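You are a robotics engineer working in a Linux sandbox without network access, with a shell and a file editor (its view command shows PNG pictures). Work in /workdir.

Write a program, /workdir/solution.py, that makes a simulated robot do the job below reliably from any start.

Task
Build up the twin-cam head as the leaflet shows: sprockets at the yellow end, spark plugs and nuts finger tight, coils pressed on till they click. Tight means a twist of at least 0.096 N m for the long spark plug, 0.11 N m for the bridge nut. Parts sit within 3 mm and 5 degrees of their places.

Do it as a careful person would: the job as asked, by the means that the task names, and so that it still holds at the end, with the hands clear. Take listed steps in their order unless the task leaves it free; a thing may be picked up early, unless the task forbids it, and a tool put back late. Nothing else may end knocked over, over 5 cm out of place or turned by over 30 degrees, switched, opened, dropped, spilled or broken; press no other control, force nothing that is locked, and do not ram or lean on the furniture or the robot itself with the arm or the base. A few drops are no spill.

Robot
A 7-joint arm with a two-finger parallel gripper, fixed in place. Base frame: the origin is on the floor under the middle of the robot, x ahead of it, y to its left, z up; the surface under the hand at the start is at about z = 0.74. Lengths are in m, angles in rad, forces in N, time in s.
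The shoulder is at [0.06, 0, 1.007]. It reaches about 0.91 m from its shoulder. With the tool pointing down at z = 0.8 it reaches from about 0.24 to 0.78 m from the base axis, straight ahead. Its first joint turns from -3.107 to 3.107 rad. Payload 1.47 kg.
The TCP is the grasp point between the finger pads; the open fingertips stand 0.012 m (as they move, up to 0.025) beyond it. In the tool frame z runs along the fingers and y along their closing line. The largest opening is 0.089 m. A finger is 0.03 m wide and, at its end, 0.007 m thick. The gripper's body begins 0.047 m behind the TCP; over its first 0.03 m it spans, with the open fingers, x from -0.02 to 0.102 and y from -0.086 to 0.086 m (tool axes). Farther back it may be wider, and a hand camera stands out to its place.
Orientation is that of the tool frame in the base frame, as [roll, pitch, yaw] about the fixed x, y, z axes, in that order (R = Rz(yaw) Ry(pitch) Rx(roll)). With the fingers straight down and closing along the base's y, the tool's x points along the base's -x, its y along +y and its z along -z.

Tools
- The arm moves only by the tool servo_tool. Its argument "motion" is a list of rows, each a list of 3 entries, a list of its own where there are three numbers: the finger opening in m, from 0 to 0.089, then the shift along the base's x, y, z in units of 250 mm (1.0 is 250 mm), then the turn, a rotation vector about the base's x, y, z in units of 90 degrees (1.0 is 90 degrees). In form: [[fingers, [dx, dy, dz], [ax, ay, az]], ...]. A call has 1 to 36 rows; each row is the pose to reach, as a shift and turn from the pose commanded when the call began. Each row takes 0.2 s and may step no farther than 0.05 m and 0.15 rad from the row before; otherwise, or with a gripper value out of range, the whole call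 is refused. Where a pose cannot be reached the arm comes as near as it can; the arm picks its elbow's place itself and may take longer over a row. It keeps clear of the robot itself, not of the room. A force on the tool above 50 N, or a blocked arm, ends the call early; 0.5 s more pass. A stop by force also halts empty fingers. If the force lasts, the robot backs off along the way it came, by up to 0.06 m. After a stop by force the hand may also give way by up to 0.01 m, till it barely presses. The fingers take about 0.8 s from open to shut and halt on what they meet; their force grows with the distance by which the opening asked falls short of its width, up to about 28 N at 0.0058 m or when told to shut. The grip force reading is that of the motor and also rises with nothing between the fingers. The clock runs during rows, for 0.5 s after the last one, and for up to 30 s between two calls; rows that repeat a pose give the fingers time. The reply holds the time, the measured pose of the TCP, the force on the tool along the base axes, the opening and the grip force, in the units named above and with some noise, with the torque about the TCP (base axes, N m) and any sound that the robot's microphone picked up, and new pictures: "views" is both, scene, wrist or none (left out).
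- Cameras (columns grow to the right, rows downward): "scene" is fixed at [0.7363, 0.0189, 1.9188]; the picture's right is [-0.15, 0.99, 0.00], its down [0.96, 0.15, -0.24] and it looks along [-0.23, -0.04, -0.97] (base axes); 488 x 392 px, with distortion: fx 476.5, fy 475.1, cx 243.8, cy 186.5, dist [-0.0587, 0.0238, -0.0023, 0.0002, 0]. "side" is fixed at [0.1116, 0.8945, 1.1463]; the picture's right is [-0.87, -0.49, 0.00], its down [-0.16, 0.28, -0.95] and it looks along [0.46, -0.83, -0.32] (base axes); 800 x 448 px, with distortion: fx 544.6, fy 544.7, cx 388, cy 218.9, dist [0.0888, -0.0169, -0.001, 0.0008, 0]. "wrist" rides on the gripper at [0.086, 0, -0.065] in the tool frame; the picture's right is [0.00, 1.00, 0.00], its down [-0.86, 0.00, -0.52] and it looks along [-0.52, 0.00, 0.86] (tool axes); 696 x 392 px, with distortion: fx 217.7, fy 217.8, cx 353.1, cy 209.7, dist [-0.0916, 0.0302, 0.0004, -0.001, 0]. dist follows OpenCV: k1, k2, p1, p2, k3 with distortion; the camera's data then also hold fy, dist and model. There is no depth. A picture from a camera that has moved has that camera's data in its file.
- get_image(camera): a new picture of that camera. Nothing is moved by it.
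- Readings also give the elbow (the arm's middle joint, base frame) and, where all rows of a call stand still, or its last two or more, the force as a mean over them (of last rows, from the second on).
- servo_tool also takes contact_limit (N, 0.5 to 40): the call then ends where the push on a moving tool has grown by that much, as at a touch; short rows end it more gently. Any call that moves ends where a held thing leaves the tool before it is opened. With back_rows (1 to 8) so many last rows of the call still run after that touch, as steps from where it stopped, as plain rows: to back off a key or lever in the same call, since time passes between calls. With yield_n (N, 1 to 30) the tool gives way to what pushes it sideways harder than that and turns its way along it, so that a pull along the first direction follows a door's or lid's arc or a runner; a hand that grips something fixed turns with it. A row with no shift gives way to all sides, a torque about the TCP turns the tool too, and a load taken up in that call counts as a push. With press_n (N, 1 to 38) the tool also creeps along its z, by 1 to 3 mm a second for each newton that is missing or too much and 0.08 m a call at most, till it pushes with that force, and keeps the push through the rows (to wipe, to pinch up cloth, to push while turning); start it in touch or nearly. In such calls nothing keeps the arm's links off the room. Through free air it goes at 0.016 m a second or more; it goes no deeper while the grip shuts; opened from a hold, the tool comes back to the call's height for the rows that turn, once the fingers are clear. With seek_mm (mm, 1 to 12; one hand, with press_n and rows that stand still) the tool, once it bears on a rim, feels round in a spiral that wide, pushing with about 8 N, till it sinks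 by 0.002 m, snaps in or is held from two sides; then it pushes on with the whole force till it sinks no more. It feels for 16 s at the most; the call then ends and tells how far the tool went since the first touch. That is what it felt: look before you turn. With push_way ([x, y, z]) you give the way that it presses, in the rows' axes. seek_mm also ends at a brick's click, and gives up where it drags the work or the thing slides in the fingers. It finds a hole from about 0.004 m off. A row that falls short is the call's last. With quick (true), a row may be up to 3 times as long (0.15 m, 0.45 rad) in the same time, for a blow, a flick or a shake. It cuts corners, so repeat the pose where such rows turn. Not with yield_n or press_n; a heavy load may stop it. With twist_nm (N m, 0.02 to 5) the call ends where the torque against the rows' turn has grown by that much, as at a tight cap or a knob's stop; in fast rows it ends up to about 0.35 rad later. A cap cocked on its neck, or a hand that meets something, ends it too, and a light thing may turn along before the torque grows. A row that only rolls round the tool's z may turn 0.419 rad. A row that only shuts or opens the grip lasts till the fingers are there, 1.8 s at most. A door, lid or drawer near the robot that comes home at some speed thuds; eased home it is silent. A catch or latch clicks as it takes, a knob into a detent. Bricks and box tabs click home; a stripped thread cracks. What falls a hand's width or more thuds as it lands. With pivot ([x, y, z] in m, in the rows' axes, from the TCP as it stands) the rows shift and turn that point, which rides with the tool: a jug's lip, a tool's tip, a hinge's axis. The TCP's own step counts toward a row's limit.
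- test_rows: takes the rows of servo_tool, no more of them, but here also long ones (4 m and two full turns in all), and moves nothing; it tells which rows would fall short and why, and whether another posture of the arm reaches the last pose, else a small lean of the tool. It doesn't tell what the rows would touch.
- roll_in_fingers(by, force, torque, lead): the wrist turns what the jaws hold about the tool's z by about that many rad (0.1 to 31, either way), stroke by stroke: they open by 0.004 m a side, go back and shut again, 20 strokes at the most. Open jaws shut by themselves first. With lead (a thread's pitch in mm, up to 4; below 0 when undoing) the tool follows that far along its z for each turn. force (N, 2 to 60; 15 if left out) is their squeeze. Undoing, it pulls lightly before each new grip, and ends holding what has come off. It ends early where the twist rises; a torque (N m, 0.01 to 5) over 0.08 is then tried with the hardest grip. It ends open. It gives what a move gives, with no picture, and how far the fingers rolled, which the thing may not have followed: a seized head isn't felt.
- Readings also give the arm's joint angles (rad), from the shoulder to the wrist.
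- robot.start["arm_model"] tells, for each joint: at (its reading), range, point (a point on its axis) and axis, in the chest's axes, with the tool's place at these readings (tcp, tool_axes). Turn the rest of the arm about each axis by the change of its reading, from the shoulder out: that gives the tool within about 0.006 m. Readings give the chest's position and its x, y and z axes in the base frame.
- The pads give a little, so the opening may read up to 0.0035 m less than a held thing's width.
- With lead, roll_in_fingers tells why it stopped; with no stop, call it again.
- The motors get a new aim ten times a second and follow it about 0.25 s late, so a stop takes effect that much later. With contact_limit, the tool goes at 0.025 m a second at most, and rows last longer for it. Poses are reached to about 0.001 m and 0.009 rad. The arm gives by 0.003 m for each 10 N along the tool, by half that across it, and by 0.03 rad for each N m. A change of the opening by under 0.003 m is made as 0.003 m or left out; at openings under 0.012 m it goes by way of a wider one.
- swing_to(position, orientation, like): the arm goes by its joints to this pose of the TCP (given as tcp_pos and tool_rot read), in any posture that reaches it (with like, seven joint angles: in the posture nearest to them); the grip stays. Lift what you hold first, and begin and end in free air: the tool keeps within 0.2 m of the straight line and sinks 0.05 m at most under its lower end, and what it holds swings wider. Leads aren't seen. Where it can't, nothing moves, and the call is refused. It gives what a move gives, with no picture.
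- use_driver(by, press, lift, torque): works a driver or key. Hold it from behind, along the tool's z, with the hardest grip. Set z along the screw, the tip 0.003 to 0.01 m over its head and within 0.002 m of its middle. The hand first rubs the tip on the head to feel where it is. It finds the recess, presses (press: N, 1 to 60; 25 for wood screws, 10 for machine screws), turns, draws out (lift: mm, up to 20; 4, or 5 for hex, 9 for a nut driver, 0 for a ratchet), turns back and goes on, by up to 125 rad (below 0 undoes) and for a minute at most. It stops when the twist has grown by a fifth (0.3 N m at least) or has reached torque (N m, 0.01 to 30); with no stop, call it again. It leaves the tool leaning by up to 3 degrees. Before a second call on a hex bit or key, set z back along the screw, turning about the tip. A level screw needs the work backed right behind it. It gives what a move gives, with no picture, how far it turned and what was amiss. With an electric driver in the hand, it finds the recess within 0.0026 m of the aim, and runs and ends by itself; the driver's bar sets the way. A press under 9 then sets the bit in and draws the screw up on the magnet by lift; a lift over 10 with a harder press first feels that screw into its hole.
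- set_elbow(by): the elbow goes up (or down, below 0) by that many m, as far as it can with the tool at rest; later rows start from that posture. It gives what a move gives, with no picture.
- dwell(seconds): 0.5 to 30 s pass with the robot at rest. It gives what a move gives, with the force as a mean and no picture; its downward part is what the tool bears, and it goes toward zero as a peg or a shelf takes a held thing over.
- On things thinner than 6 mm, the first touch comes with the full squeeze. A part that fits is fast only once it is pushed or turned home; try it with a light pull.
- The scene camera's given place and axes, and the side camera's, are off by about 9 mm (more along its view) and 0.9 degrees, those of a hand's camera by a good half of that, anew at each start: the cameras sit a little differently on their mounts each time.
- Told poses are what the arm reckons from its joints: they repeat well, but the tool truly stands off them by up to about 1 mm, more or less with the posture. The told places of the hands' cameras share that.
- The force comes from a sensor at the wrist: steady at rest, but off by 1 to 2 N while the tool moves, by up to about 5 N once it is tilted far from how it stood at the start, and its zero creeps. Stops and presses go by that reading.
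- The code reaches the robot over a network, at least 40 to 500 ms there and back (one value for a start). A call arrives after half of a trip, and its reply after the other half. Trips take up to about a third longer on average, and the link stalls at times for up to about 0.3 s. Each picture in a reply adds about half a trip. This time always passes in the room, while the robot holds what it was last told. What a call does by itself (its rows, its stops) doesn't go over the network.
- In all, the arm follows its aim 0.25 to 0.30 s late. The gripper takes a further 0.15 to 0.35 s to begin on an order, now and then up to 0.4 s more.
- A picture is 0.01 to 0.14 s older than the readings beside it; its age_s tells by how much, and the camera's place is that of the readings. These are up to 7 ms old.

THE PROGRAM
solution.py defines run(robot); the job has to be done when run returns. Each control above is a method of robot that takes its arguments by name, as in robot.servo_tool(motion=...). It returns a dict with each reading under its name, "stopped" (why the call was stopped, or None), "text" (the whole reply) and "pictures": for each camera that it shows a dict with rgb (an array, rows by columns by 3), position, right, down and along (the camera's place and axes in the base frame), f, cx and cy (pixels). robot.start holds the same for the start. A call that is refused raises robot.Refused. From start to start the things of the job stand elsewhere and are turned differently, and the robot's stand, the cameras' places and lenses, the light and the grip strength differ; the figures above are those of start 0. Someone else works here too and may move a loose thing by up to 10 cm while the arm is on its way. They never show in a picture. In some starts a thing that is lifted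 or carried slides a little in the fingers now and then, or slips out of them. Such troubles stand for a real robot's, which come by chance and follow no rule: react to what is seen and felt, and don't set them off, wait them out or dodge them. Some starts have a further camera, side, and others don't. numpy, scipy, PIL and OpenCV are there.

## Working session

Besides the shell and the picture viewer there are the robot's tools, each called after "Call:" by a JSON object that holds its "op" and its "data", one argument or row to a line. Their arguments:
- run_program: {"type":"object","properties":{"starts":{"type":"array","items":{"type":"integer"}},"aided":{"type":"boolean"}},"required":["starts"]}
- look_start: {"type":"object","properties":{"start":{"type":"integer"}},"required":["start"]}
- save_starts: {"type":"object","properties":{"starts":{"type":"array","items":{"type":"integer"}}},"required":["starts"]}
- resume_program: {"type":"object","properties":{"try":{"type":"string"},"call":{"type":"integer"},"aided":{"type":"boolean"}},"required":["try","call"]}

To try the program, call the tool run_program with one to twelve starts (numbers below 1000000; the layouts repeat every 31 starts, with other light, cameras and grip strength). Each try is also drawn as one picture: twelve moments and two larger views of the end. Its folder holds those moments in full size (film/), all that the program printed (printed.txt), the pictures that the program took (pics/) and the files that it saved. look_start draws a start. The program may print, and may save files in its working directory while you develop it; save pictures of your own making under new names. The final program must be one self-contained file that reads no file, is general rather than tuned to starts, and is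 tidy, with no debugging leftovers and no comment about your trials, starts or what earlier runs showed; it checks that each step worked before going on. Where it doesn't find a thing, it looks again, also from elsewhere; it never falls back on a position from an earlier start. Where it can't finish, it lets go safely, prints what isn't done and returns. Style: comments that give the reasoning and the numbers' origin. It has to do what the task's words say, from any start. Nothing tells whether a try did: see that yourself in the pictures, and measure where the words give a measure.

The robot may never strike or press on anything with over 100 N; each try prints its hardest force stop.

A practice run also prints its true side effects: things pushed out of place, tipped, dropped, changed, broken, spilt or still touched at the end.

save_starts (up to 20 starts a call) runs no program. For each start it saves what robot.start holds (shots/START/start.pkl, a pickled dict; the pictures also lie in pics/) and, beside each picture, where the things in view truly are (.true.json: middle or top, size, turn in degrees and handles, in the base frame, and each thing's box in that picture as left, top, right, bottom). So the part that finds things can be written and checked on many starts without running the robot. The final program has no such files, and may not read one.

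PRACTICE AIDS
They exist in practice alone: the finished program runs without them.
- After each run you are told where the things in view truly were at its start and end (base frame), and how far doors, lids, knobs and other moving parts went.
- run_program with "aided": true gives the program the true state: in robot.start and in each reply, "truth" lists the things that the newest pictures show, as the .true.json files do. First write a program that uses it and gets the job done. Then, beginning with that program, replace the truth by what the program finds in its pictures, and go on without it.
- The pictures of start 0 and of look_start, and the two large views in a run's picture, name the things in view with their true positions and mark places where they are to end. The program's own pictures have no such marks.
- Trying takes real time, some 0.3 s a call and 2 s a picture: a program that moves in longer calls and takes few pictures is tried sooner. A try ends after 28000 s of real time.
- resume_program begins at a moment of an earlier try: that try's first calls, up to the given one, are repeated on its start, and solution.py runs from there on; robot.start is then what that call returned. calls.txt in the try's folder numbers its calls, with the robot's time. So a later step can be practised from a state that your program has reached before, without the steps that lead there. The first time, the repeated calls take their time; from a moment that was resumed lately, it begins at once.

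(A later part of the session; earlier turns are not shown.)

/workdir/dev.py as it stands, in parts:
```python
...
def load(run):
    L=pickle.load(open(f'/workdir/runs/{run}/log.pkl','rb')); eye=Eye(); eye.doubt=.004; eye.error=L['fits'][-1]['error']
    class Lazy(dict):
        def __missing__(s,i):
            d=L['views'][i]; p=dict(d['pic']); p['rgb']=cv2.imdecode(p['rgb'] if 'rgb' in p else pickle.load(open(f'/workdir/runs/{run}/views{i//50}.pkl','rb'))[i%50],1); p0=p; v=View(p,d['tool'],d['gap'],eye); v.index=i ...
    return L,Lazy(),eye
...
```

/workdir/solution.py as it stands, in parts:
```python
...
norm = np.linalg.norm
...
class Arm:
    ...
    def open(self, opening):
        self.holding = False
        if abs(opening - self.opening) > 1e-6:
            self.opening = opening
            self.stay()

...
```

```bash
cd /workdir; cat mock.py; diff -r src_048 src
```

```text
"""kinematic smoke test: no physics, vision stubbed"""
import sys,os,random; os.makedirs('/tmp/mock',exist_ok=True); os.chdir('/tmp/mock'); sys.path.insert(0,'/workdir')
import dev; from dev import *
run_name=sys.argv[1]; slip=float(sys.argv[2]) if len(sys.argv)>2 else 0
b0,L,V=offline(run_name); pic=V[0].pic
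random.seed(int(sys.argv[3]) if len(sys.argv)>3 else 0)
class Robot:
    class Refused(Exception): pass
    def __init__(s): s.T=V[0].tool.copy(); s.gap=.089; s.t=0; s.width=0; s.b=None; s.start=s.reply()
    def reply(s,stopped=None,text='',**k):
        C=s.T@CAMERA; p=dict(pic,position=C[:3,3].tolist(),right=C[:3,0],down=C[:3,1],along=C[:3,2])
        return dict(time=s.t,tcp_pos=np.round(s.T[:3,3],5).tolist(),tool_rot=Rotation.from_matrix(s.T[:3,:3]).as_euler('xyz').tolist(),wrist_force=[0,0,0],ft_torque=[0,0,0],finger_gap=s.gap,stopped=stopped,text=text+(stopped or ''),pictures=dict(wrist=p),**{'joint angles':posture(s.T)},**k)
    def servo_tool(s,motion,views=None,contact_limit=None,quick=False,press_n=None,**k):
        assert 1<=len(motion)<=36,len(motion)
        T0=s.T.copy(); last=T0; who=[sys._getframe(i).f_code.co_name for i in range(1,7)]
        for g,d,r in motion:
            assert 0<=g<=.089,g
            T=pose(rotation=np.array(r)*np.pi/2)@T0; T[:3,3]=T0[:3,3]+np.array(d)*.25; w=spin(last,T); f=3 if quick else 1
            assert apart(T,last)<=.05*f+1e-9 and norm(w)<=.15*f+1e-9 or apart(T,last)<1e-4 and norm(w)<.419 and abs(unit(w)@T[:3,2])>.999,(apart(T,last),norm(w),who)
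            last=T; s.t+=.2; s.gap=g if g>0 else s.width
            if overreach(T) and not contact_limit: log('  (overreach)',who[2:5],T[:3,3])
        s.T=last; s.t+=.7
        if s.b.arm.holding and 'move' in who and random.random()<slip:
            s.gap=0; return s.reply('the held thing left the tool')
        if contact_limit and ('insert' in who or 'press_on' in who or 'put_down' in who): s.T=raised(s.T,6 if 'put_down' not in who else 4); return s.reply('touch')
        if k.get('twist_nm',1)<.2:
            s.n=getattr(s,'n',0)+1
            if s.n%2==0: return s.reply('the torque grew')
        return s.reply(text='heard: snap' if press_n and press_n>20 else '')
    def swing_to(s,position,orientation,like=None):
        s.T=pose(position,Rotation.from_euler('xyz',orientation).as_rotvec()); s.t+=3; return s.reply()
    def roll_in_fingers(s,by,lead,torque):
        assert .1<=by<=31; s.gap=s.width+.008; s.n=getattr(s,'n',0)+by; hit=s.n>2; s.n*=not hit
        return s.reply('torque' if hit else None,**{'fingers rolled':by})
robot=Robot()
def survey(self):
    robot.b=self; self.table,self.head,self.things,self.plan,self.mat=b0.table,b0.head,b0.things,b0.plan,b0.mat
Builder.survey=survey
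core.fit=lambda kind,T,views,**k:(T.copy(),.9)
core.turned_to_sprocket=core.turned_to_shim=lambda T,v:T; core.turned_to_connector=lambda T,v:(T,0)
take0=Builder.take
def take(self,th,grip,views): robot.width=grip.width*MM; return take0(self,th,grip,views)
Builder.take=take
screw0=Builder.screw
def screw(self,th): robot.width=.012; return screw0(self,th)
Builder.screw=screw
def suspects(self,part,last):
    T=pose((.45+random.random()*.1,-.5+random.random()*.05,.76),Z*random.random()*6)@random.choice(FALLEN[part].stances)
    yield lambda:[self.rested(Thing(FALLEN[part],T),self.relief())]
Finder.suspects=suspects
ex0=Finder.examine
def examine(self,th,views,is_known=True):
    if not th.seat and not self.is_over_head(th):     # falls to its nearest rest
        lv=th.level; th.pose=pose(lv[:3,3],Z*heading(lv))@inv(lv)@th.pose; th.pose=self.rested(th,self.relief(th)).pose
    return ex0(self,th,views,True)
Finder.examine=examine
Finder.sightings=lambda *a,**k:[]
dev.save=lambda:0
t=time.time(); dev.main(robot); print('sim',round(robot.t),'real',round(time.time()-t))
diff -r src_048/c_vision.py src/c_vision.py
282a283,289
> def connector_tint(T, views):
>     """Blue over green where a standing coil's connector would be: 1.17 on its plastic, about 1.06 on bare metal."""
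>     top = apply(T @ shift(z=43), np.pad(patch((18, 24), (-5, 5)), ((0, 0), (0, 1))))
>     pixels = [view.project(top)[None] for view in views]
>     return np.mean([view.colour("blue", uv).mean() / (view.colour("light", uv).mean() + 1e-6) for view, uv in zip(views, pixels)])
> 
> 
diff -r src_048/d_arm.py src/d_arm.py
175c175
<     def back_off(self):
---
>     def back_off(self, mm=30):
177c177
<         clear = within_reach(self.tool @ shift(z=-30))
---
>         clear = within_reach(self.tool @ shift(z=-mm))
diff -r src_048/e_finder.py src/e_finder.py
52,53d51
<         if thing.part is COIL:
<             thing.pose, _ = turned_to_connector(thing.pose, views)
55,59c53,59
<             # Colours tell its yaw only to 25 degrees, and edges draw it in from about 8.
<             matches = [(0, Thing(STANDING_COIL, thing.pose @ turn(Z, angle * DEG))) for angle in [0] + both(12, 24)]
<             for start in (4, 2):
<                 matches = [self.matched(guess, thing, views, start, (3, 3, 3, 1, 1, 10)) for _, guess in matches]
<             thing.kind, thing.pose = STANDING_COIL, max(matches, key=lambda match: match[0])[1].pose
---
>             # Edges draw its yaw in from about 8 degrees, but its head looks much the same after each quarter turn.
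>             guesses = [Thing(STANDING_COIL, thing.pose @ turn(Z, angle * DEG)) for angle in ROUND]
>             _, found = max((self.matched(guess, thing, views, 4, (3, 3, 3, 1, 1, 10)) for guess in guesses),
>                            key=lambda match: match[0] + 3 * connector_tint(match[1].pose, views))
>             thing.kind, thing.pose = found.kind, found.pose
>         elif thing.part is COIL:
>             thing.pose, _ = turned_to_connector(thing.pose, views)
diff -r src_048/g_job.py src/g_job.py
221c221,222
<         Given a moment, they square it up from some 10 degrees. Beyond that they stop on its corners."""
---
>         Given a moment, they square it up from some 10 degrees. Beyond that they stop on its corners,
>         and a quarter turn off, a finger comes down on the connector."""
227,230c228,230
<         if arm.feel(tool):
<             raise Trouble("the fingers touched the coil's top")
<         arm.open(0.0)
<         arm.stay(2)
---
>         if not arm.feel(tool):
>             arm.open(0.0)
>             arm.stay(2)
234c234,235
<         coil.pose, had_flats = arm.tool @ inv(tool) @ T, arm.gap < COIL_FLATS
---
>             coil.pose = arm.tool @ inv(tool) @ T
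>         had_flats = arm.gap < COIL_FLATS
254c255
<             had_flats = any(self.turn_coil(coil, off + skew * DEG) for skew in [0] + both(14))
---
>             had_flats = any(self.turn_coil(coil, off + skew * DEG) for skew in (0, -14, 14, 90))
318c319
<         self.arm.back_off()
---
>         self.arm.back_off(60 if thing.part is COIL else 30)     # fingers that rise any nearer catch under a coil's head
```

```bash
cd /workdir; sed -i 's/^take0=Builder.take/core.connector_tint=lambda T,v:1.0\ntake0=Builder.take/' mock.py; grep -n "^ROUND\|COIL_FLATS =" core.py; timeout 300 python3 mock.py 017_start1 2>&1 | tail -4; cmp core.py solution.py
```

```text
364:ROUND = range(0, 360, 15)
467:COIL_FLATS = 0.034          # m: the gap reads 32 mm on the flats of a coil's head, 36 or more on its corners
The head is built up.
sim 1617 real 50
```

Call:
{"op": "run_program", "data": {
  "starts": [162,183,113,134,148]
}}

```text
start 162: the program ran to its end; ended at 2070 s after 870 calls; force stops 0; side effects: none; picture: runs/050_start162/film.png
truly, at the start (base frame, m): bucket tappet middle [0.592, 0.486, 0.753], turned -49.0 degrees; bucket tappet middle [0.39, 0.488, 0.753], turned 33.0 degrees; bucket tappet middle [0.561, -0.016, 0.753], turned -137.0 degrees; bucket tappet middle [0.685, 0.323, 0.753], turned -106.0 degrees; bucket tappet middle [0.548, 0.081, 0.753], turned 148.0 degrees; bucket tappet middle [0.602, 0.409, 0.753], turned -20.0 degrees; bucket tappet middle [0.311, 0.572, 0.753], turned -104.0 degrees; bucket tappet middle [0.55, 0.175, 0.753], turned 144.0 degrees; inlet camshaft middle [0.447, -0.284, 0.783], turned -80.0 degrees; exhaust camshaft middle [0.608, -0.324, 0.768], turned 129.0 degrees; cam bridge middle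 [0.272, 0.094, 0.752], turned 163.0 degrees; cam bridge middle [0.294, 0.239, 0.752], turned -98.0 degrees; long spark plug middle [0.297, -0.119, 0.788], turned -93.0 degrees; long spark plug middle [0.294, -0.179, 0.788], turned -92.0 degrees; pencil coil middle [0.238, -0.266, 0.76], turned 14.0 degrees; pencil coil middle [0.325, -0.335, 0.756], turned -39.0 degrees
truly, at the end (base frame, m): bucket tappet middle [0.465, -0.008, 0.819], turned -173.0 degrees; bucket tappet middle [0.465, 0.108, 0.819], turned 47.0 degrees; bucket tappet middle [0.465, 0.072, 0.819], turned -122.0 degrees; bucket tappet middle [0.465, 0.028, 0.819], turned 104.0 degrees; bucket tappet middle [0.375, 0.072, 0.819], turned 145.0 degrees; bucket tappet middle [0.375, 0.108, 0.819], turned 55.0 degrees; bucket tappet middle [0.375, -0.008, 0.819], turned -89.0 degrees; bucket tappet middle [0.375, 0.028, 0.819], turned 144.0 degrees; inlet camshaft middle [0.375, 0.032, 0.847], turned -90.0 degrees; exhaust camshaft middle [0.465, 0.041, 0.847], turned -90.0 degrees; cam bridge middle [0.421, 0.142, 0.86], turned 90.0 degrees; cam bridge middle [0.42, -0.042, 0.86], turned -90.0 degrees; long spark plug middle [0.42, 0.09, 0.848], turned -49.0 degrees; long spark plug middle [0.42, 0.01, 0.848], turned -62.0 degrees; pencil coil middle [0.414, 0.09, 0.894], turned -91.0 degrees; pencil coil middle [0.414, 0.01, 0.894], turned -90.0 degrees
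The head is built up.

start 183: the program ran to its end; ended at 2465 s after 958 calls; force stops 0; side effects: none; picture: runs/050_start183/film.png
truly, at the start (base frame, m): bucket tappet middle [0.577, 0.027, 0.753], turned 121.0 degrees; bucket tappet middle [0.626, 0.25, 0.753], turned 153.0 degrees; bucket tappet middle [0.238, 0.294, 0.753], turned -104.0 degrees; bucket tappet middle [0.579, 0.113, 0.753], turned 3.0 degrees; bucket tappet middle [0.482, 0.421, 0.753], turned 105.0 degrees; bucket tappet middle [0.517, -0.213, 0.753], turned 126.0 degrees; bucket tappet middle [0.321, 0.322, 0.753], turned 33.0 degrees; bucket tappet middle [0.655, 0.347, 0.753], turned 165.0 degrees; inlet camshaft middle [0.429, -0.394, 0.783], turned -87.0 degrees; exhaust camshaft middle [0.519, -0.38, 0.783], turned -87.0 degrees; cam bridge middle [0.236, 0.051, 0.752], turned -165.0 degrees; cam bridge middle [0.307, 0.184, 0.752], turned -81.0 degrees; long spark plug middle [0.233, -0.235, 0.788], turned -82.0 degrees; long spark plug middle [0.241, -0.294, 0.788], turned -82.0 degrees; pencil coil middle [0.286, -0.342, 0.76], turned 68.0 degrees; pencil coil middle [0.287, -0.505, 0.754], turned -117.0 degrees
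truly, at the end (base frame, m): bucket tappet middle [0.375, -0.028, 0.819], turned 100.0 degrees; bucket tappet middle [0.465, -0.072, 0.819], turned 123.0 degrees; bucket tappet middle [0.375, -0.072, 0.819], turned -163.0 degrees; bucket tappet middle [0.465, -0.028, 0.819], turned -29.0 degrees; bucket tappet middle [0.375, -0.108, 0.819], turned -45.0 degrees; bucket tappet middle [0.375, 0.008, 0.819], turned -87.0 degrees; bucket tappet middle [0.465, 0.008, 0.819], turned -161.0 degrees; inlet camshaft middle [0.375, -0.068, 0.847], turned -90.0 degrees; exhaust camshaft middle [0.465, -0.06, 0.847], turned -90.0 degrees; cam bridge middle [0.42, -0.142, 0.86], turned 90.0 degrees; cam bridge middle [0.421, 0.041, 0.86], turned -90.0 degrees; long spark plug middle [0.42, -0.01, 0.848], turned -22.0 degrees; long spark plug middle [0.42, -0.09, 0.848], turned -36.0 degrees; pencil coil middle [0.414, -0.01, 0.894], turned -91.0 degrees; pencil coil middle [0.413, -0.09, 0.894], turned -90.0 degrees; bridge nut middle [0.351, 0.042, 0.876], turned -88.0 degrees
tappet: it slipped out of the fingers
tappet: it slipped out of the fingers
tappet: it slipped out of the fingers
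coil: the coil is not where it was expected
The head is built up.

start 113: the program ran to its end; ended at 2135 s after 912 calls; force stops 0; side effects: none; picture: runs/050_start113/film.png
truly, at the start (base frame, m): bucket tappet middle [0.636, 0.357, 0.753], turned 149.0 degrees; bucket tappet middle [0.667, -0.065, 0.753], turned 145.0 degrees; bucket tappet middle [0.333, 0.134, 0.753], turned -157.0 degrees; bucket tappet middle [0.493, 0.178, 0.753], turned -169.0 degrees; bucket tappet middle [0.338, 0.248, 0.753], turned 0.0 degrees; bucket tappet middle [0.672, 0.056, 0.753], turned -15.0 degrees; bucket tappet middle [0.343, -0.115, 0.753], turned -55.0 degrees; bucket tappet middle [0.536, 0.065, 0.753], turned 159.0 degrees; inlet camshaft middle [0.536, -0.431, 0.783], turned -93.0 degrees; exhaust camshaft middle [0.71, -0.452, 0.768], turned 140.0 degrees; cam bridge middle [0.394, 0.077, 0.752], turned -82.0 degrees; cam bridge middle [0.441, 0.423, 0.752], turned -65.0 degrees; long spark plug middle [0.417, -0.311, 0.788], turned -93.0 degrees; long spark plug middle [0.414, -0.371, 0.788], turned -93.0 degrees; pencil coil middle [0.362, -0.505, 0.761], turned -149.0 degrees; pencil coil middle [0.46, -0.567, 0.754], turned 62.0 degrees
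truly, at the end (base frame, m): bucket tappet middle [0.565, -0.158, 0.819], turned 49.0 degrees; bucket tappet middle [0.565, -0.078, 0.819], turned 100.0 degrees; bucket tappet middle [0.565, -0.042, 0.819], turned -112.0 degrees; bucket tappet middle [0.475, -0.042, 0.819], turned 97.0 degrees; bucket tappet middle [0.475, -0.158, 0.819], turned -152.0 degrees; bucket tappet middle [0.565, -0.122, 0.819], turned -59.0 degrees; bucket tappet middle [0.475, -0.078, 0.819], turned -53.0 degrees; bucket tappet middle [0.475, -0.122, 0.819], turned 83.0 degrees; inlet camshaft middle [0.475, -0.118, 0.847], turned -90.0 degrees; exhaust camshaft middle [0.565, -0.11, 0.847], turned -90.0 degrees; cam bridge middle [0.52, -0.008, 0.86], turned -90.0 degrees; cam bridge middle [0.52, -0.192, 0.86], turned -91.0 degrees; long spark plug middle [0.52, -0.06, 0.848], turned -47.0 degrees; long spark plug middle [0.52, -0.14, 0.848], turned -61.0 degrees; pencil coil middle [0.513, -0.06, 0.894], turned -90.0 degrees; pencil coil middle [0.513, -0.14, 0.894], turned -91.0 degrees
tappet: it slipped out of the fingers
inlet camshaft: it slipped out of the fingers
The head is built up.

start 134: the program ran to its end; ended at 2097 s after 929 calls; force stops 0; side effects: none; picture: runs/050_start134/film.png
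truly, at the start (base frame, m): bucket tappet middle [0.748, 0.182, 0.753], turned -52.0 degrees; bucket tappet middle [0.853, 0.079, 0.753], turned 153.0 degrees; bucket tappet middle [0.572, 0.322, 0.753], turned 107.0 degrees; bucket tappet middle [0.491, -0.012, 0.753], turned 164.0 degrees; bucket tappet middle [0.518, 0.304, 0.753], turned 159.0 degrees; bucket tappet middle [0.461, 0.338, 0.753], turned -84.0 degrees; bucket tappet middle [0.702, -0.121, 0.753], turned -97.0 degrees; bucket tappet middle [0.446, 0.174, 0.753], turned -160.0 degrees; inlet camshaft middle [0.6, -0.452, 0.783], turned -92.0 degrees; exhaust camshaft middle [0.69, -0.447, 0.783], turned -92.0 degrees; cam bridge middle [0.416, -0.083, 0.752], turned 3.0 degrees; cam bridge middle [0.473, 0.05, 0.752], turned -85.0 degrees; long spark plug middle [0.438, -0.365, 0.788], turned -105.0 degrees; long spark plug middle [0.423, -0.423, 0.788], turned -105.0 degrees; pencil coil middle [0.458, -0.519, 0.759], turned -15.0 degrees; pencil coil middle [0.395, -0.622, 0.76], turned -105.0 degrees
truly, at the end (base frame, m): bucket tappet middle [0.615, -0.259, 0.819], turned -150.0 degrees; bucket tappet middle [0.525, -0.259, 0.819], turned 29.0 degrees; bucket tappet middle [0.525, -0.142, 0.819], turned 4.0 degrees; bucket tappet middle [0.525, -0.178, 0.819], turned 151.0 degrees; bucket tappet middle [0.615, -0.222, 0.819], turned 129.0 degrees; bucket tappet middle [0.615, -0.143, 0.819], turned -53.0 degrees; bucket tappet middle [0.615, -0.178, 0.819], turned -129.0 degrees; bucket tappet middle [0.525, -0.222, 0.819], turned 125.0 degrees; inlet camshaft middle [0.525, -0.218, 0.847], turned -90.0 degrees; exhaust camshaft middle [0.615, -0.21, 0.847], turned -90.0 degrees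; cam bridge middle [0.57, -0.108, 0.86], turned 90.0 degrees; cam bridge middle [0.57, -0.293, 0.86], turned -90.0 degrees; long spark plug middle [0.57, -0.16, 0.848], turned -75.0 degrees; long spark plug middle [0.57, -0.24, 0.848], turned -90.0 degrees; pencil coil middle [0.563, -0.16, 0.894], turned -90.0 degrees; pencil coil middle [0.563, -0.24, 0.894], turned -90.0 degrees
tappet: it slipped out of the fingers
tappet: it slipped out of the fingers
nut: it slipped out of the fingers
The head is built up.

start 148: the program ran to its end; ended at 1939 s after 814 calls; force stops 0; side effects: none; picture: runs/050_start148/film.png
truly, at the start (base frame, m): bucket tappet middle [0.714, 0.133, 0.753], turned 118.0 degrees; bucket tappet middle [0.589, -0.107, 0.753], turned -94.0 degrees; bucket tappet middle [0.316, 0.099, 0.753], turned 109.0 degrees; bucket tappet middle [0.419, 0.208, 0.753], turned -96.0 degrees; bucket tappet middle [0.695, 0.255, 0.753], turned 151.0 degrees; bucket tappet middle [0.353, -0.197, 0.753], turned 132.0 degrees; bucket tappet middle [0.592, -0.327, 0.753], turned -158.0 degrees; bucket tappet middle [0.637, -0.026, 0.753], turned 54.0 degrees; inlet camshaft middle [0.472, -0.504, 0.783], turned -100.0 degrees; exhaust camshaft middle [0.562, -0.511, 0.783], turned -100.0 degrees; cam bridge middle [0.3, -0.052, 0.752], turned 128.0 degrees; cam bridge middle [0.331, 0.037, 0.752], turned -94.0 degrees; long spark plug middle [0.369, -0.383, 0.788], turned -96.0 degrees; long spark plug middle [0.363, -0.442, 0.788], turned -96.0 degrees; pencil coil middle [0.264, -0.548, 0.754], turned -104.0 degrees; pencil coil middle [0.294, -0.669, 0.754], turned 149.0 degrees
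truly, at the end (base frame, m): bucket tappet middle [0.515, -0.142, 0.819], turned -4.0 degrees; bucket tappet middle [0.515, -0.178, 0.819], turned -140.0 degrees; bucket tappet middle [0.425, -0.142, 0.819], turned 19.0 degrees; bucket tappet middle [0.425, -0.258, 0.819], turned 130.0 degrees; bucket tappet middle [0.515, -0.258, 0.819], turned 61.0 degrees; bucket tappet middle [0.425, -0.178, 0.819], turned 117.0 degrees; bucket tappet middle [0.425, -0.222, 0.819], turned 143.0 degrees; bucket tappet middle [0.515, -0.222, 0.819], turned 55.0 degrees; inlet camshaft middle [0.425, -0.218, 0.847], turned -90.0 degrees; exhaust camshaft middle [0.515, -0.21, 0.847], turned -90.0 degrees; cam bridge middle [0.47, -0.108, 0.86], turned 90.0 degrees; cam bridge middle [0.469, -0.292, 0.86], turned -90.0 degrees; long spark plug middle [0.47, -0.16, 0.848], turned -65.0 degrees; long spark plug middle [0.47, -0.24, 0.848], turned -66.0 degrees; pencil coil middle [0.463, -0.16, 0.894], turned -90.0 degrees; pencil coil middle [0.463, -0.24, 0.894], turned -90.0 degrees
The head is built up.
```

```bash
cd /workdir; cat endpics.py; python3 endpics.py /tmp/e1.png 050_start162 050_start183 050_start113; python3 endpics.py /tmp/e2.png 050_start134 050_start148; ls runs/050_start134 | head; tail -3 runs/050_start134/calls.txt | cut -c1-300
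```

```text
import sys,glob,re,cv2,numpy as np
rows=[]
for run in sys.argv[2:]:
    fs=sorted(glob.glob(f'/workdir/runs/{run}/pics/*_wrist.png'),key=lambda f:int(re.findall(r'(\d+)_wrist',f)[0]))
    ims=[cv2.imread(fs[k])[20:380,130:570] for k in (-9,-8,-6,-3)]
    r=np.hstack(ims); cv2.putText(r,run,(5,20),0,0.7,(0,255,255),2); rows.append(r)
cv2.imwrite(sys.argv[1],np.vstack(rows))
calls.txt
film
film.png
pics
printed.txt
solution.py
927 2092.9 s servo_tool
928 2093.8 s servo_tool
929 2097.1 s servo_tool
```

View /tmp/e1.png

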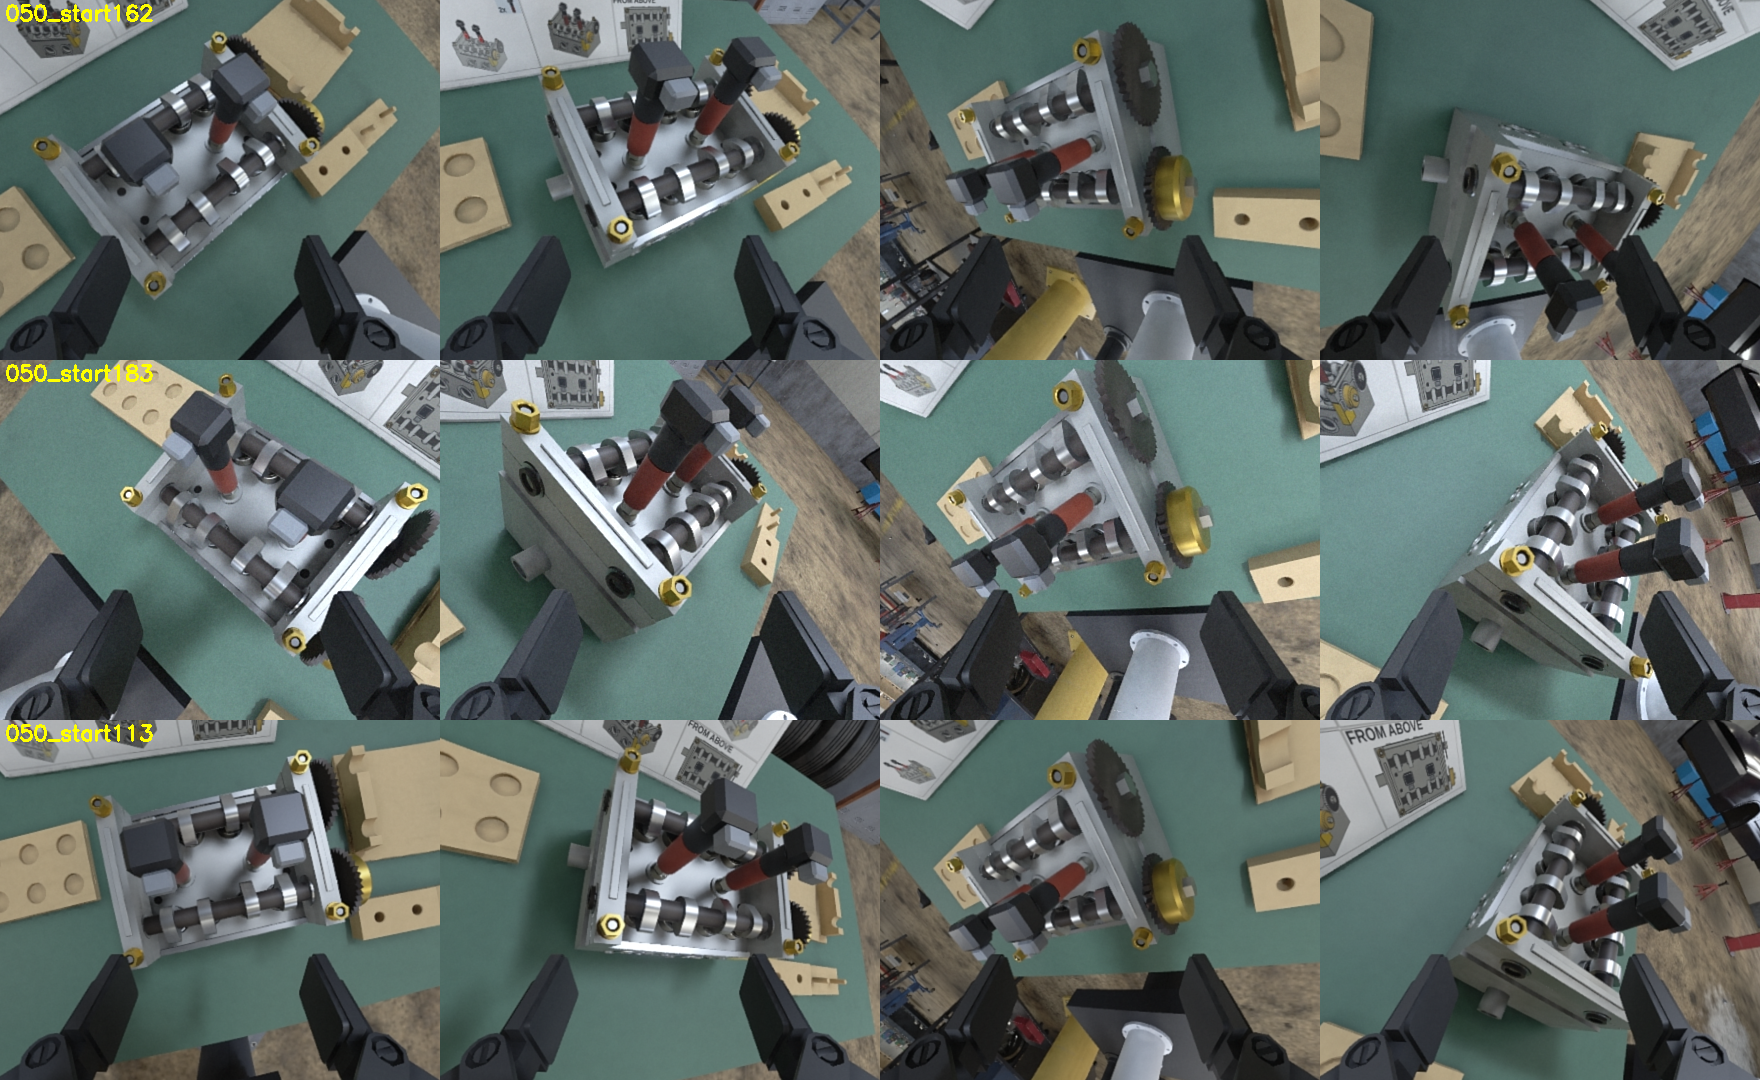

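View /tmp/e2.png

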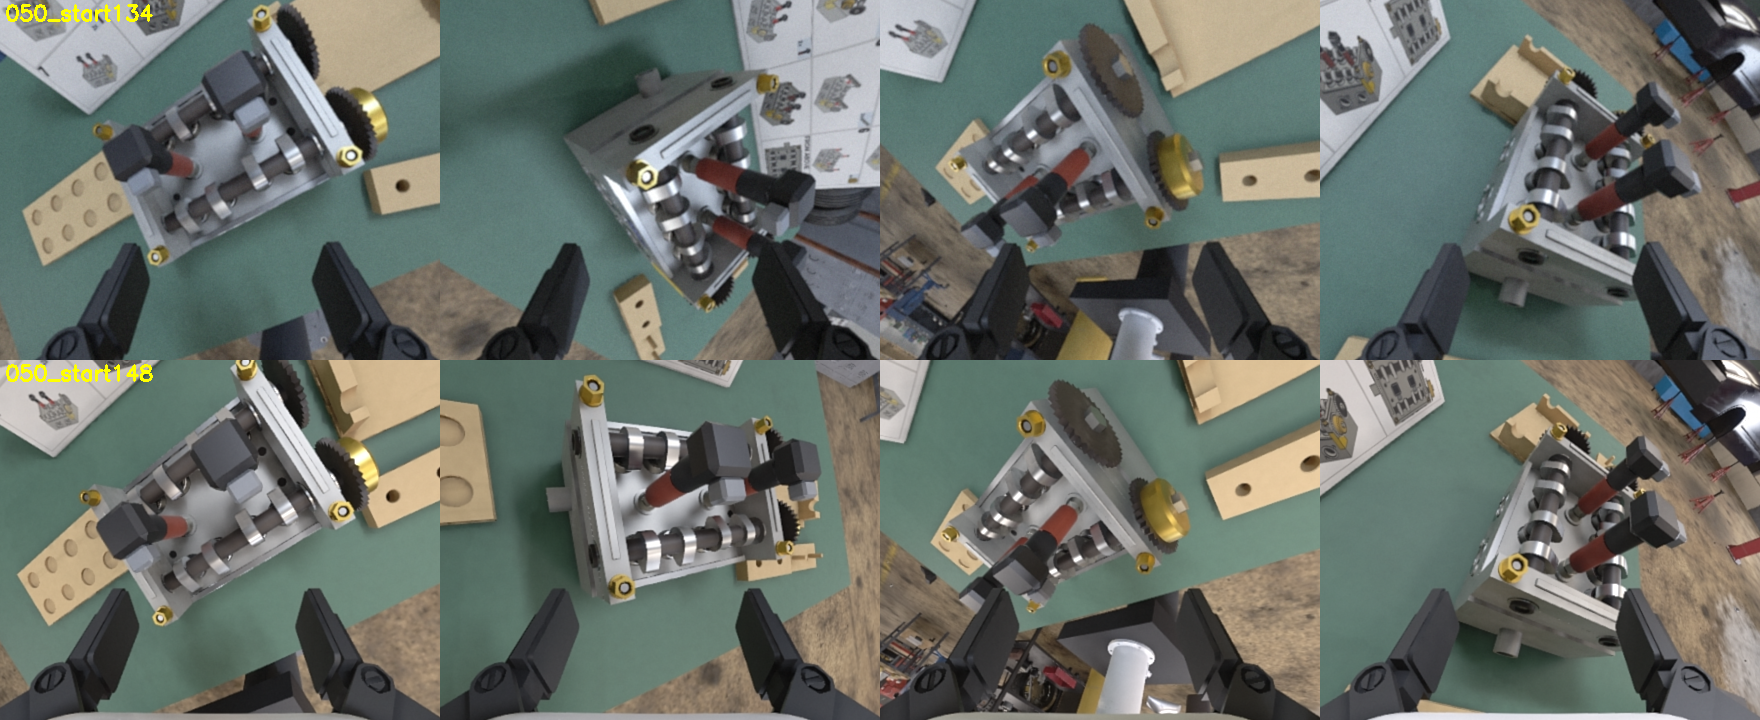

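Call:
{"op": "run_program", "data": {
  "starts": [156,137,140,129,150]
}}

```text
start 156: the program ran to its end; ended at 2138 s after 924 calls; force stops 0; side effects: none; picture: runs/051_start156/film.png
truly, at the start (base frame, m): bucket tappet middle [0.371, 0.338, 0.753], turned -77.0 degrees; bucket tappet middle [0.709, 0.154, 0.753], turned -45.0 degrees; bucket tappet middle [0.698, 0.011, 0.753], turned -105.0 degrees; bucket tappet middle [0.467, 0.156, 0.753], turned -4.0 degrees; bucket tappet middle [0.329, 0.176, 0.753], turned -127.0 degrees; bucket tappet middle [0.717, 0.424, 0.753], turned 92.0 degrees; bucket tappet middle [0.347, 0.425, 0.753], turned -121.0 degrees; bucket tappet middle [0.633, 0.48, 0.753], turned 103.0 degrees; inlet camshaft middle [0.503, -0.357, 0.783], turned -89.0 degrees; exhaust camshaft middle [0.676, -0.405, 0.768], turned 140.0 degrees; cam bridge middle [0.388, 0.045, 0.752], turned -168.0 degrees; cam bridge middle [0.434, 0.265, 0.752], turned -83.0 degrees; long spark plug middle [0.376, -0.191, 0.788], turned -86.0 degrees; long spark plug middle [0.379, -0.251, 0.788], turned -86.0 degrees; pencil coil middle [0.377, -0.318, 0.799], turned -86.0 degrees; pencil coil middle [0.325, -0.395, 0.754], turned 58.0 degrees
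truly, at the end (base frame, m): bucket tappet middle [0.475, 0.058, 0.819], turned 163.0 degrees; bucket tappet middle [0.565, -0.023, 0.819], turned -75.0 degrees; bucket tappet middle [0.565, 0.022, 0.819], turned -150.0 degrees; bucket tappet middle [0.475, 0.022, 0.819], turned -110.0 degrees; bucket tappet middle [0.475, -0.022, 0.819], turned -157.0 degrees; bucket tappet middle [0.475, -0.058, 0.819], turned 137.0 degrees; bucket tappet middle [0.565, 0.058, 0.819], turned -106.0 degrees; bucket tappet middle [0.565, -0.058, 0.819], turned -16.0 degrees; inlet camshaft middle [0.475, -0.018, 0.847], turned -90.0 degrees; exhaust camshaft middle [0.565, -0.01, 0.847], turned -90.0 degrees; cam bridge middle [0.52, -0.093, 0.86], turned 90.0 degrees; cam bridge middle [0.52, 0.092, 0.86], turned -90.0 degrees; long spark plug middle [0.52, 0.04, 0.848], turned -57.0 degrees; long spark plug middle [0.52, -0.04, 0.848], turned -41.0 degrees; pencil coil middle [0.514, 0.04, 0.894], turned -90.0 degrees; pencil coil middle [0.513, -0.04, 0.894], turned -90.0 degrees
nut: the nut is not where it was expected
The head is built up.

start 137: the program ran to its end; ended at 2188 s after 885 calls; force stops 0; side effects: none; picture: runs/051_start137/film.png
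truly, at the start (base frame, m): bucket tappet middle [0.777, 0.402, 0.753], turned -28.0 degrees; bucket tappet middle [0.565, 0.456, 0.753], turned -17.0 degrees; bucket tappet middle [0.519, 0.177, 0.753], turned 141.0 degrees; bucket tappet middle [0.44, 0.402, 0.753], turned 138.0 degrees; bucket tappet middle [0.369, 0.358, 0.753], turned -49.0 degrees; bucket tappet middle [0.556, 0.356, 0.753], turned 34.0 degrees; bucket tappet middle [0.426, 0.352, 0.753], turned -95.0 degrees; bucket tappet middle [0.728, 0.028, 0.753], turned -123.0 degrees; inlet camshaft middle [0.599, -0.304, 0.783], turned -70.0 degrees; exhaust camshaft middle [0.681, -0.266, 0.783], turned -70.0 degrees; cam bridge middle [0.439, 0.093, 0.752], turned -164.0 degrees; cam bridge middle [0.377, 0.069, 0.752], turned 5.0 degrees; long spark plug middle [0.414, -0.175, 0.788], turned -82.0 degrees; long spark plug middle [0.422, -0.234, 0.788], turned -82.0 degrees; pencil coil middle [0.38, -0.342, 0.754], turned -69.0 degrees; pencil coil middle [0.371, -0.427, 0.754], turned -58.0 degrees
truly, at the end (base frame, m): bucket tappet middle [0.615, -0.059, 0.819], turned -130.0 degrees; bucket tappet middle [0.525, -0.058, 0.819], turned 13.0 degrees; bucket tappet middle [0.525, 0.022, 0.819], turned 109.0 degrees; bucket tappet middle [0.615, 0.057, 0.819], turned 168.0 degrees; bucket tappet middle [0.525, 0.057, 0.819], turned -170.0 degrees; bucket tappet middle [0.525, -0.023, 0.819], turned 34.0 degrees; bucket tappet middle [0.615, -0.022, 0.819], turned -140.0 degrees; bucket tappet middle [0.615, 0.022, 0.819], turned -79.0 degrees; inlet camshaft middle [0.525, -0.018, 0.847], turned -90.0 degrees; exhaust camshaft middle [0.615, -0.01, 0.847], turned -90.0 degrees; cam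 bridge middle [0.57, 0.091, 0.86], turned -90.0 degrees; cam bridge middle [0.571, -0.093, 0.86], turned -90.0 degrees; long spark plug middle [0.57, 0.04, 0.848], turned -51.0 degrees; long spark plug middle [0.57, -0.04, 0.848], turned -50.0 degrees; pencil coil middle [0.564, -0.04, 0.894], turned -90.0 degrees; pencil coil middle [0.564, 0.04, 0.894], turned -90.0 degrees
The head is built up.

start 140: the program ran to its end; ended at 2256 s after 939 calls; force stops 0; side effects: none; picture: runs/051_start140/film.png
truly, at the start (base frame, m): bucket tappet middle [0.715, 0.393, 0.753], turned 9.0 degrees; bucket tappet middle [0.69, 0.272, 0.753], turned 29.0 degrees; bucket tappet middle [0.518, 0.499, 0.753], turned -37.0 degrees; bucket tappet middle [0.356, 0.215, 0.753], turned 2.0 degrees; bucket tappet middle [0.333, 0.406, 0.753], turned -81.0 degrees; bucket tappet middle [0.432, 0.265, 0.753], turned 159.0 degrees; bucket tappet middle [0.632, 0.542, 0.753], turned -88.0 degrees; bucket tappet middle [0.368, 0.018, 0.753], turned -56.0 degrees; inlet camshaft middle [0.504, -0.216, 0.783], turned -102.0 degrees; exhaust camshaft middle [0.681, -0.29, 0.768], turned 146.0 degrees; cam bridge middle [0.648, 0.017, 0.752], turned 177.0 degrees; cam bridge middle [0.377, 0.312, 0.752], turned -89.0 degrees; long spark plug middle [0.342, -0.083, 0.788], turned -80.0 degrees; long spark plug middle [0.353, -0.142, 0.788], turned -80.0 degrees; pencil coil middle [0.347, -0.261, 0.764], turned 179.0 degrees; pencil coil middle [0.356, -0.338, 0.754], turned 30.0 degrees
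truly, at the end (base frame, m): bucket tappet middle [0.475, -0.008, 0.819], turned 48.0 degrees; bucket tappet middle [0.565, 0.028, 0.819], turned -16.0 degrees; bucket tappet middle [0.565, 0.108, 0.819], turned -37.0 degrees; bucket tappet middle [0.475, 0.028, 0.819], turned -27.0 degrees; bucket tappet middle [0.475, 0.108, 0.819], turned -36.0 degrees; bucket tappet middle [0.565, 0.072, 0.819], turned 127.0 degrees; bucket tappet middle [0.565, -0.008, 0.819], turned 157.0 degrees; bucket tappet middle [0.475, 0.072, 0.819], turned -41.0 degrees; inlet camshaft middle [0.475, 0.032, 0.847], turned -90.0 degrees; exhaust camshaft middle [0.565, 0.041, 0.847], turned -90.0 degrees; cam bridge middle [0.52, -0.042, 0.86], turned 90.0 degrees; cam bridge middle [0.52, 0.142, 0.86], turned -90.0 degrees; long spark plug middle [0.52, 0.09, 0.848], turned -51.0 degrees; long spark plug middle [0.52, 0.01, 0.848], turned -50.0 degrees; pencil coil middle [0.514, 0.01, 0.894], turned -90.0 degrees; pencil coil middle [0.514, 0.09, 0.894], turned -89.0 degrees
The head is built up.

start 129: the program ran to its end; ended at 2574 s after 1038 calls; force stops 0; side effects: none; picture: runs/051_start129/film.png
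truly, at the start (base frame, m): bucket tappet middle [0.701, 0.444, 0.753], turned -107.0 degrees; bucket tappet middle [0.376, 0.378, 0.753], turned 180.0 degrees; bucket tappet middle [0.641, 0.06, 0.753], turned 120.0 degrees; bucket tappet middle [0.636, -0.025, 0.753], turned -102.0 degrees; bucket tappet middle [0.505, 0.276, 0.753], turned 164.0 degrees; bucket tappet middle [0.401, -0.056, 0.753], turned 156.0 degrees; bucket tappet middle [0.534, 0.494, 0.753], turned 103.0 degrees; bucket tappet middle [0.703, 0.299, 0.753], turned 154.0 degrees; inlet camshaft middle [0.511, -0.363, 0.783], turned -90.0 degrees; exhaust camshaft middle [0.698, -0.411, 0.768], turned 145.0 degrees; cam bridge middle [0.412, 0.526, 0.752], turned 113.0 degrees; cam bridge middle [0.378, 0.216, 0.752], turned -122.0 degrees; long spark plug middle [0.399, -0.163, 0.788], turned -84.0 degrees; long spark plug middle [0.405, -0.223, 0.788], turned -84.0 degrees; pencil coil middle [0.312, -0.298, 0.754], turned -76.0 degrees; pencil coil middle [0.294, -0.428, 0.753], turned 157.0 degrees
truly, at the end (base frame, m): bucket tappet middle [0.565, -0.058, 0.819], turned 137.0 degrees; bucket tappet middle [0.475, 0.058, 0.819], turned 23.0 degrees; bucket tappet middle [0.565, 0.021, 0.819], turned 119.0 degrees; bucket tappet middle [0.475, 0.022, 0.819], turned -103.0 degrees; bucket tappet middle [0.475, -0.023, 0.819], turned 164.0 degrees; bucket tappet middle [0.475, -0.058, 0.819], turned -130.0 degrees; bucket tappet middle [0.565, 0.058, 0.819], turned 133.0 degrees; bucket tappet middle [0.565, -0.022, 0.819], turned 128.0 degrees; inlet camshaft middle [0.475, -0.018, 0.847], turned -90.0 degrees; exhaust camshaft middle [0.565, -0.01, 0.847], turned -90.0 degrees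; cam bridge middle [0.519, -0.092, 0.86], turned 90.0 degrees; cam bridge middle [0.519, 0.091, 0.86], turned -90.0 degrees; long spark plug middle [0.52, 0.04, 0.848], turned -53.0 degrees; long spark plug middle [0.52, -0.04, 0.848], turned -53.0 degrees; pencil coil middle [0.513, 0.04, 0.894], turned -90.0 degrees; pencil coil middle [0.513, -0.04, 0.894], turned -91.0 degrees
tappet: it slipped out of the fingers
The head is built up.

start 150: the program ran to its end; ended at 2124 s after 937 calls; force stops 0; side effects: none; picture: runs/051_start150/film.png
truly, at the start (base frame, m): bucket tappet middle [0.692, 0.195, 0.753], turned -134.0 degrees; bucket tappet middle [0.638, 0.096, 0.753], turned 131.0 degrees; bucket tappet middle [0.405, 0.276, 0.753], turned 179.0 degrees; bucket tappet middle [0.362, 0.41, 0.753], turned 172.0 degrees; bucket tappet middle [0.69, 0.347, 0.753], turned 60.0 degrees; bucket tappet middle [0.619, 0.347, 0.761], turned -132.0 degrees; bucket tappet middle [0.675, -0.026, 0.753], turned 119.0 degrees; bucket tappet middle [0.36, 0.264, 0.753], turned 90.0 degrees; inlet camshaft middle [0.542, -0.33, 0.783], turned -88.0 degrees; exhaust camshaft middle [0.632, -0.318, 0.783], turned -88.0 degrees; cam bridge middle [0.38, 0.158, 0.752], turned 25.0 degrees; cam bridge middle [0.504, 0.409, 0.752], turned -90.0 degrees; long spark plug middle [0.405, -0.266, 0.788], turned -87.0 degrees; long spark plug middle [0.408, -0.326, 0.788], turned -87.0 degrees; pencil coil middle [0.393, -0.389, 0.764], turned 136.0 degrees; pencil coil middle [0.39, -0.511, 0.754], turned 105.0 degrees
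truly, at the end (base frame, m): bucket tappet middle [0.475, -0.072, 0.819], turned -164.0 degrees; bucket tappet middle [0.565, -0.028, 0.819], turned 115.0 degrees; bucket tappet middle [0.565, -0.073, 0.819], turned 133.0 degrees; bucket tappet middle [0.475, -0.108, 0.819], turned 6.0 degrees; bucket tappet middle [0.565, -0.108, 0.819], turned -108.0 degrees; bucket tappet middle [0.565, 0.008, 0.819], turned -80.0 degrees; bucket tappet middle [0.475, -0.028, 0.819], turned 132.0 degrees; bucket tappet middle [0.475, 0.008, 0.819], turned -31.0 degrees; inlet camshaft middle [0.475, -0.069, 0.847], turned -90.0 degrees; exhaust camshaft middle [0.565, -0.06, 0.847], turned -90.0 degrees; cam bridge middle [0.521, 0.042, 0.86], turned -90.0 degrees; cam bridge middle [0.52, -0.143, 0.86], turned -90.0 degrees; long spark plug middle [0.52, -0.01, 0.848], turned -42.0 degrees; long spark plug middle [0.52, -0.09, 0.848], turned -58.0 degrees; pencil coil middle [0.514, -0.01, 0.894], turned -90.0 degrees; pencil coil middle [0.513, -0.09, 0.894], turned -90.0 degrees
tappet: it slipped out of the fingers
The head is built up.
```

View /workdir/runs/050_start183/film.png

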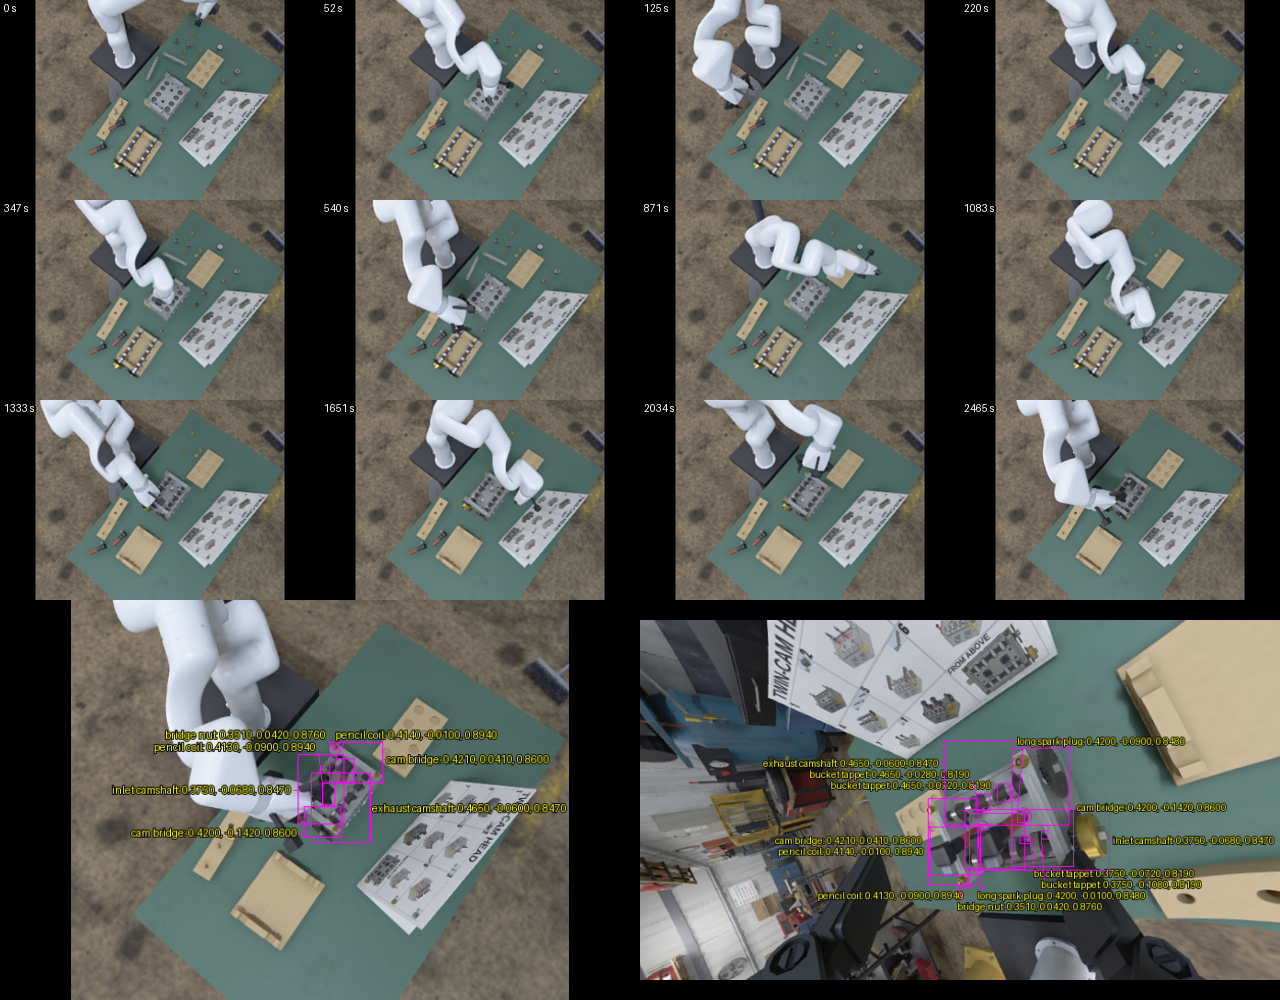

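```bash
cd /workdir; cmp solution.py runs/051_start150/solution.py && cmp solution.py runs/050_start162/solution.py && echo same
python3 endpics.py /tmp/e1.png 051_start156 051_start137 051_start140; python3 endpics.py /tmp/e2.png 051_start129 051_start150
ls runs/050_start183/pics | head -6; ls runs/050_start183/pics | wc -l
python3 - <<'E'
import glob,json,re,numpy as np
fs=sorted(glob.glob('/workdir/runs/050_start183/pics/*_wrist.json'),key=lambda f:int(re.findall(r'(\d+)_wrist',f)[0]))
print(len(fs)); 
if fs:
    print(json.load(open(fs[5])))
    out=[]
    for f in fs:
        d=json.load(open(f)); p=np.array(d['position']); a=np.array(d['along'])
        v=np.array([.42,-.05,.82])-p
        if v@a/np.linalg.norm(v)>.99 and a[2]<-.9: out.append(re.findall(r'(\d+)_wrist',f)[0])
    print(out)
E
```

```text
same
000_scene.json
000_scene.png
000_side.json
000_side.png
000_wrist.json
000_wrist.png
418
207
{'position': [0.3842, -0.4812, 1.1497], 'right': [-0.8258, -0.564, -0.0013], 'down': [-0.564, 0.8258, 0.002], 'along': [-0.0001, 0.0023, -1.0], 'f': 217.7, 'cx': 353.1, 'cy': 209.7, 'fy': 217.8, 'dist': [-0.0916, 0.0302, 0.0004, -0.001, 0], 'model': 'radial', 'age_s': 0.047}
['043', '049', '054']
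```

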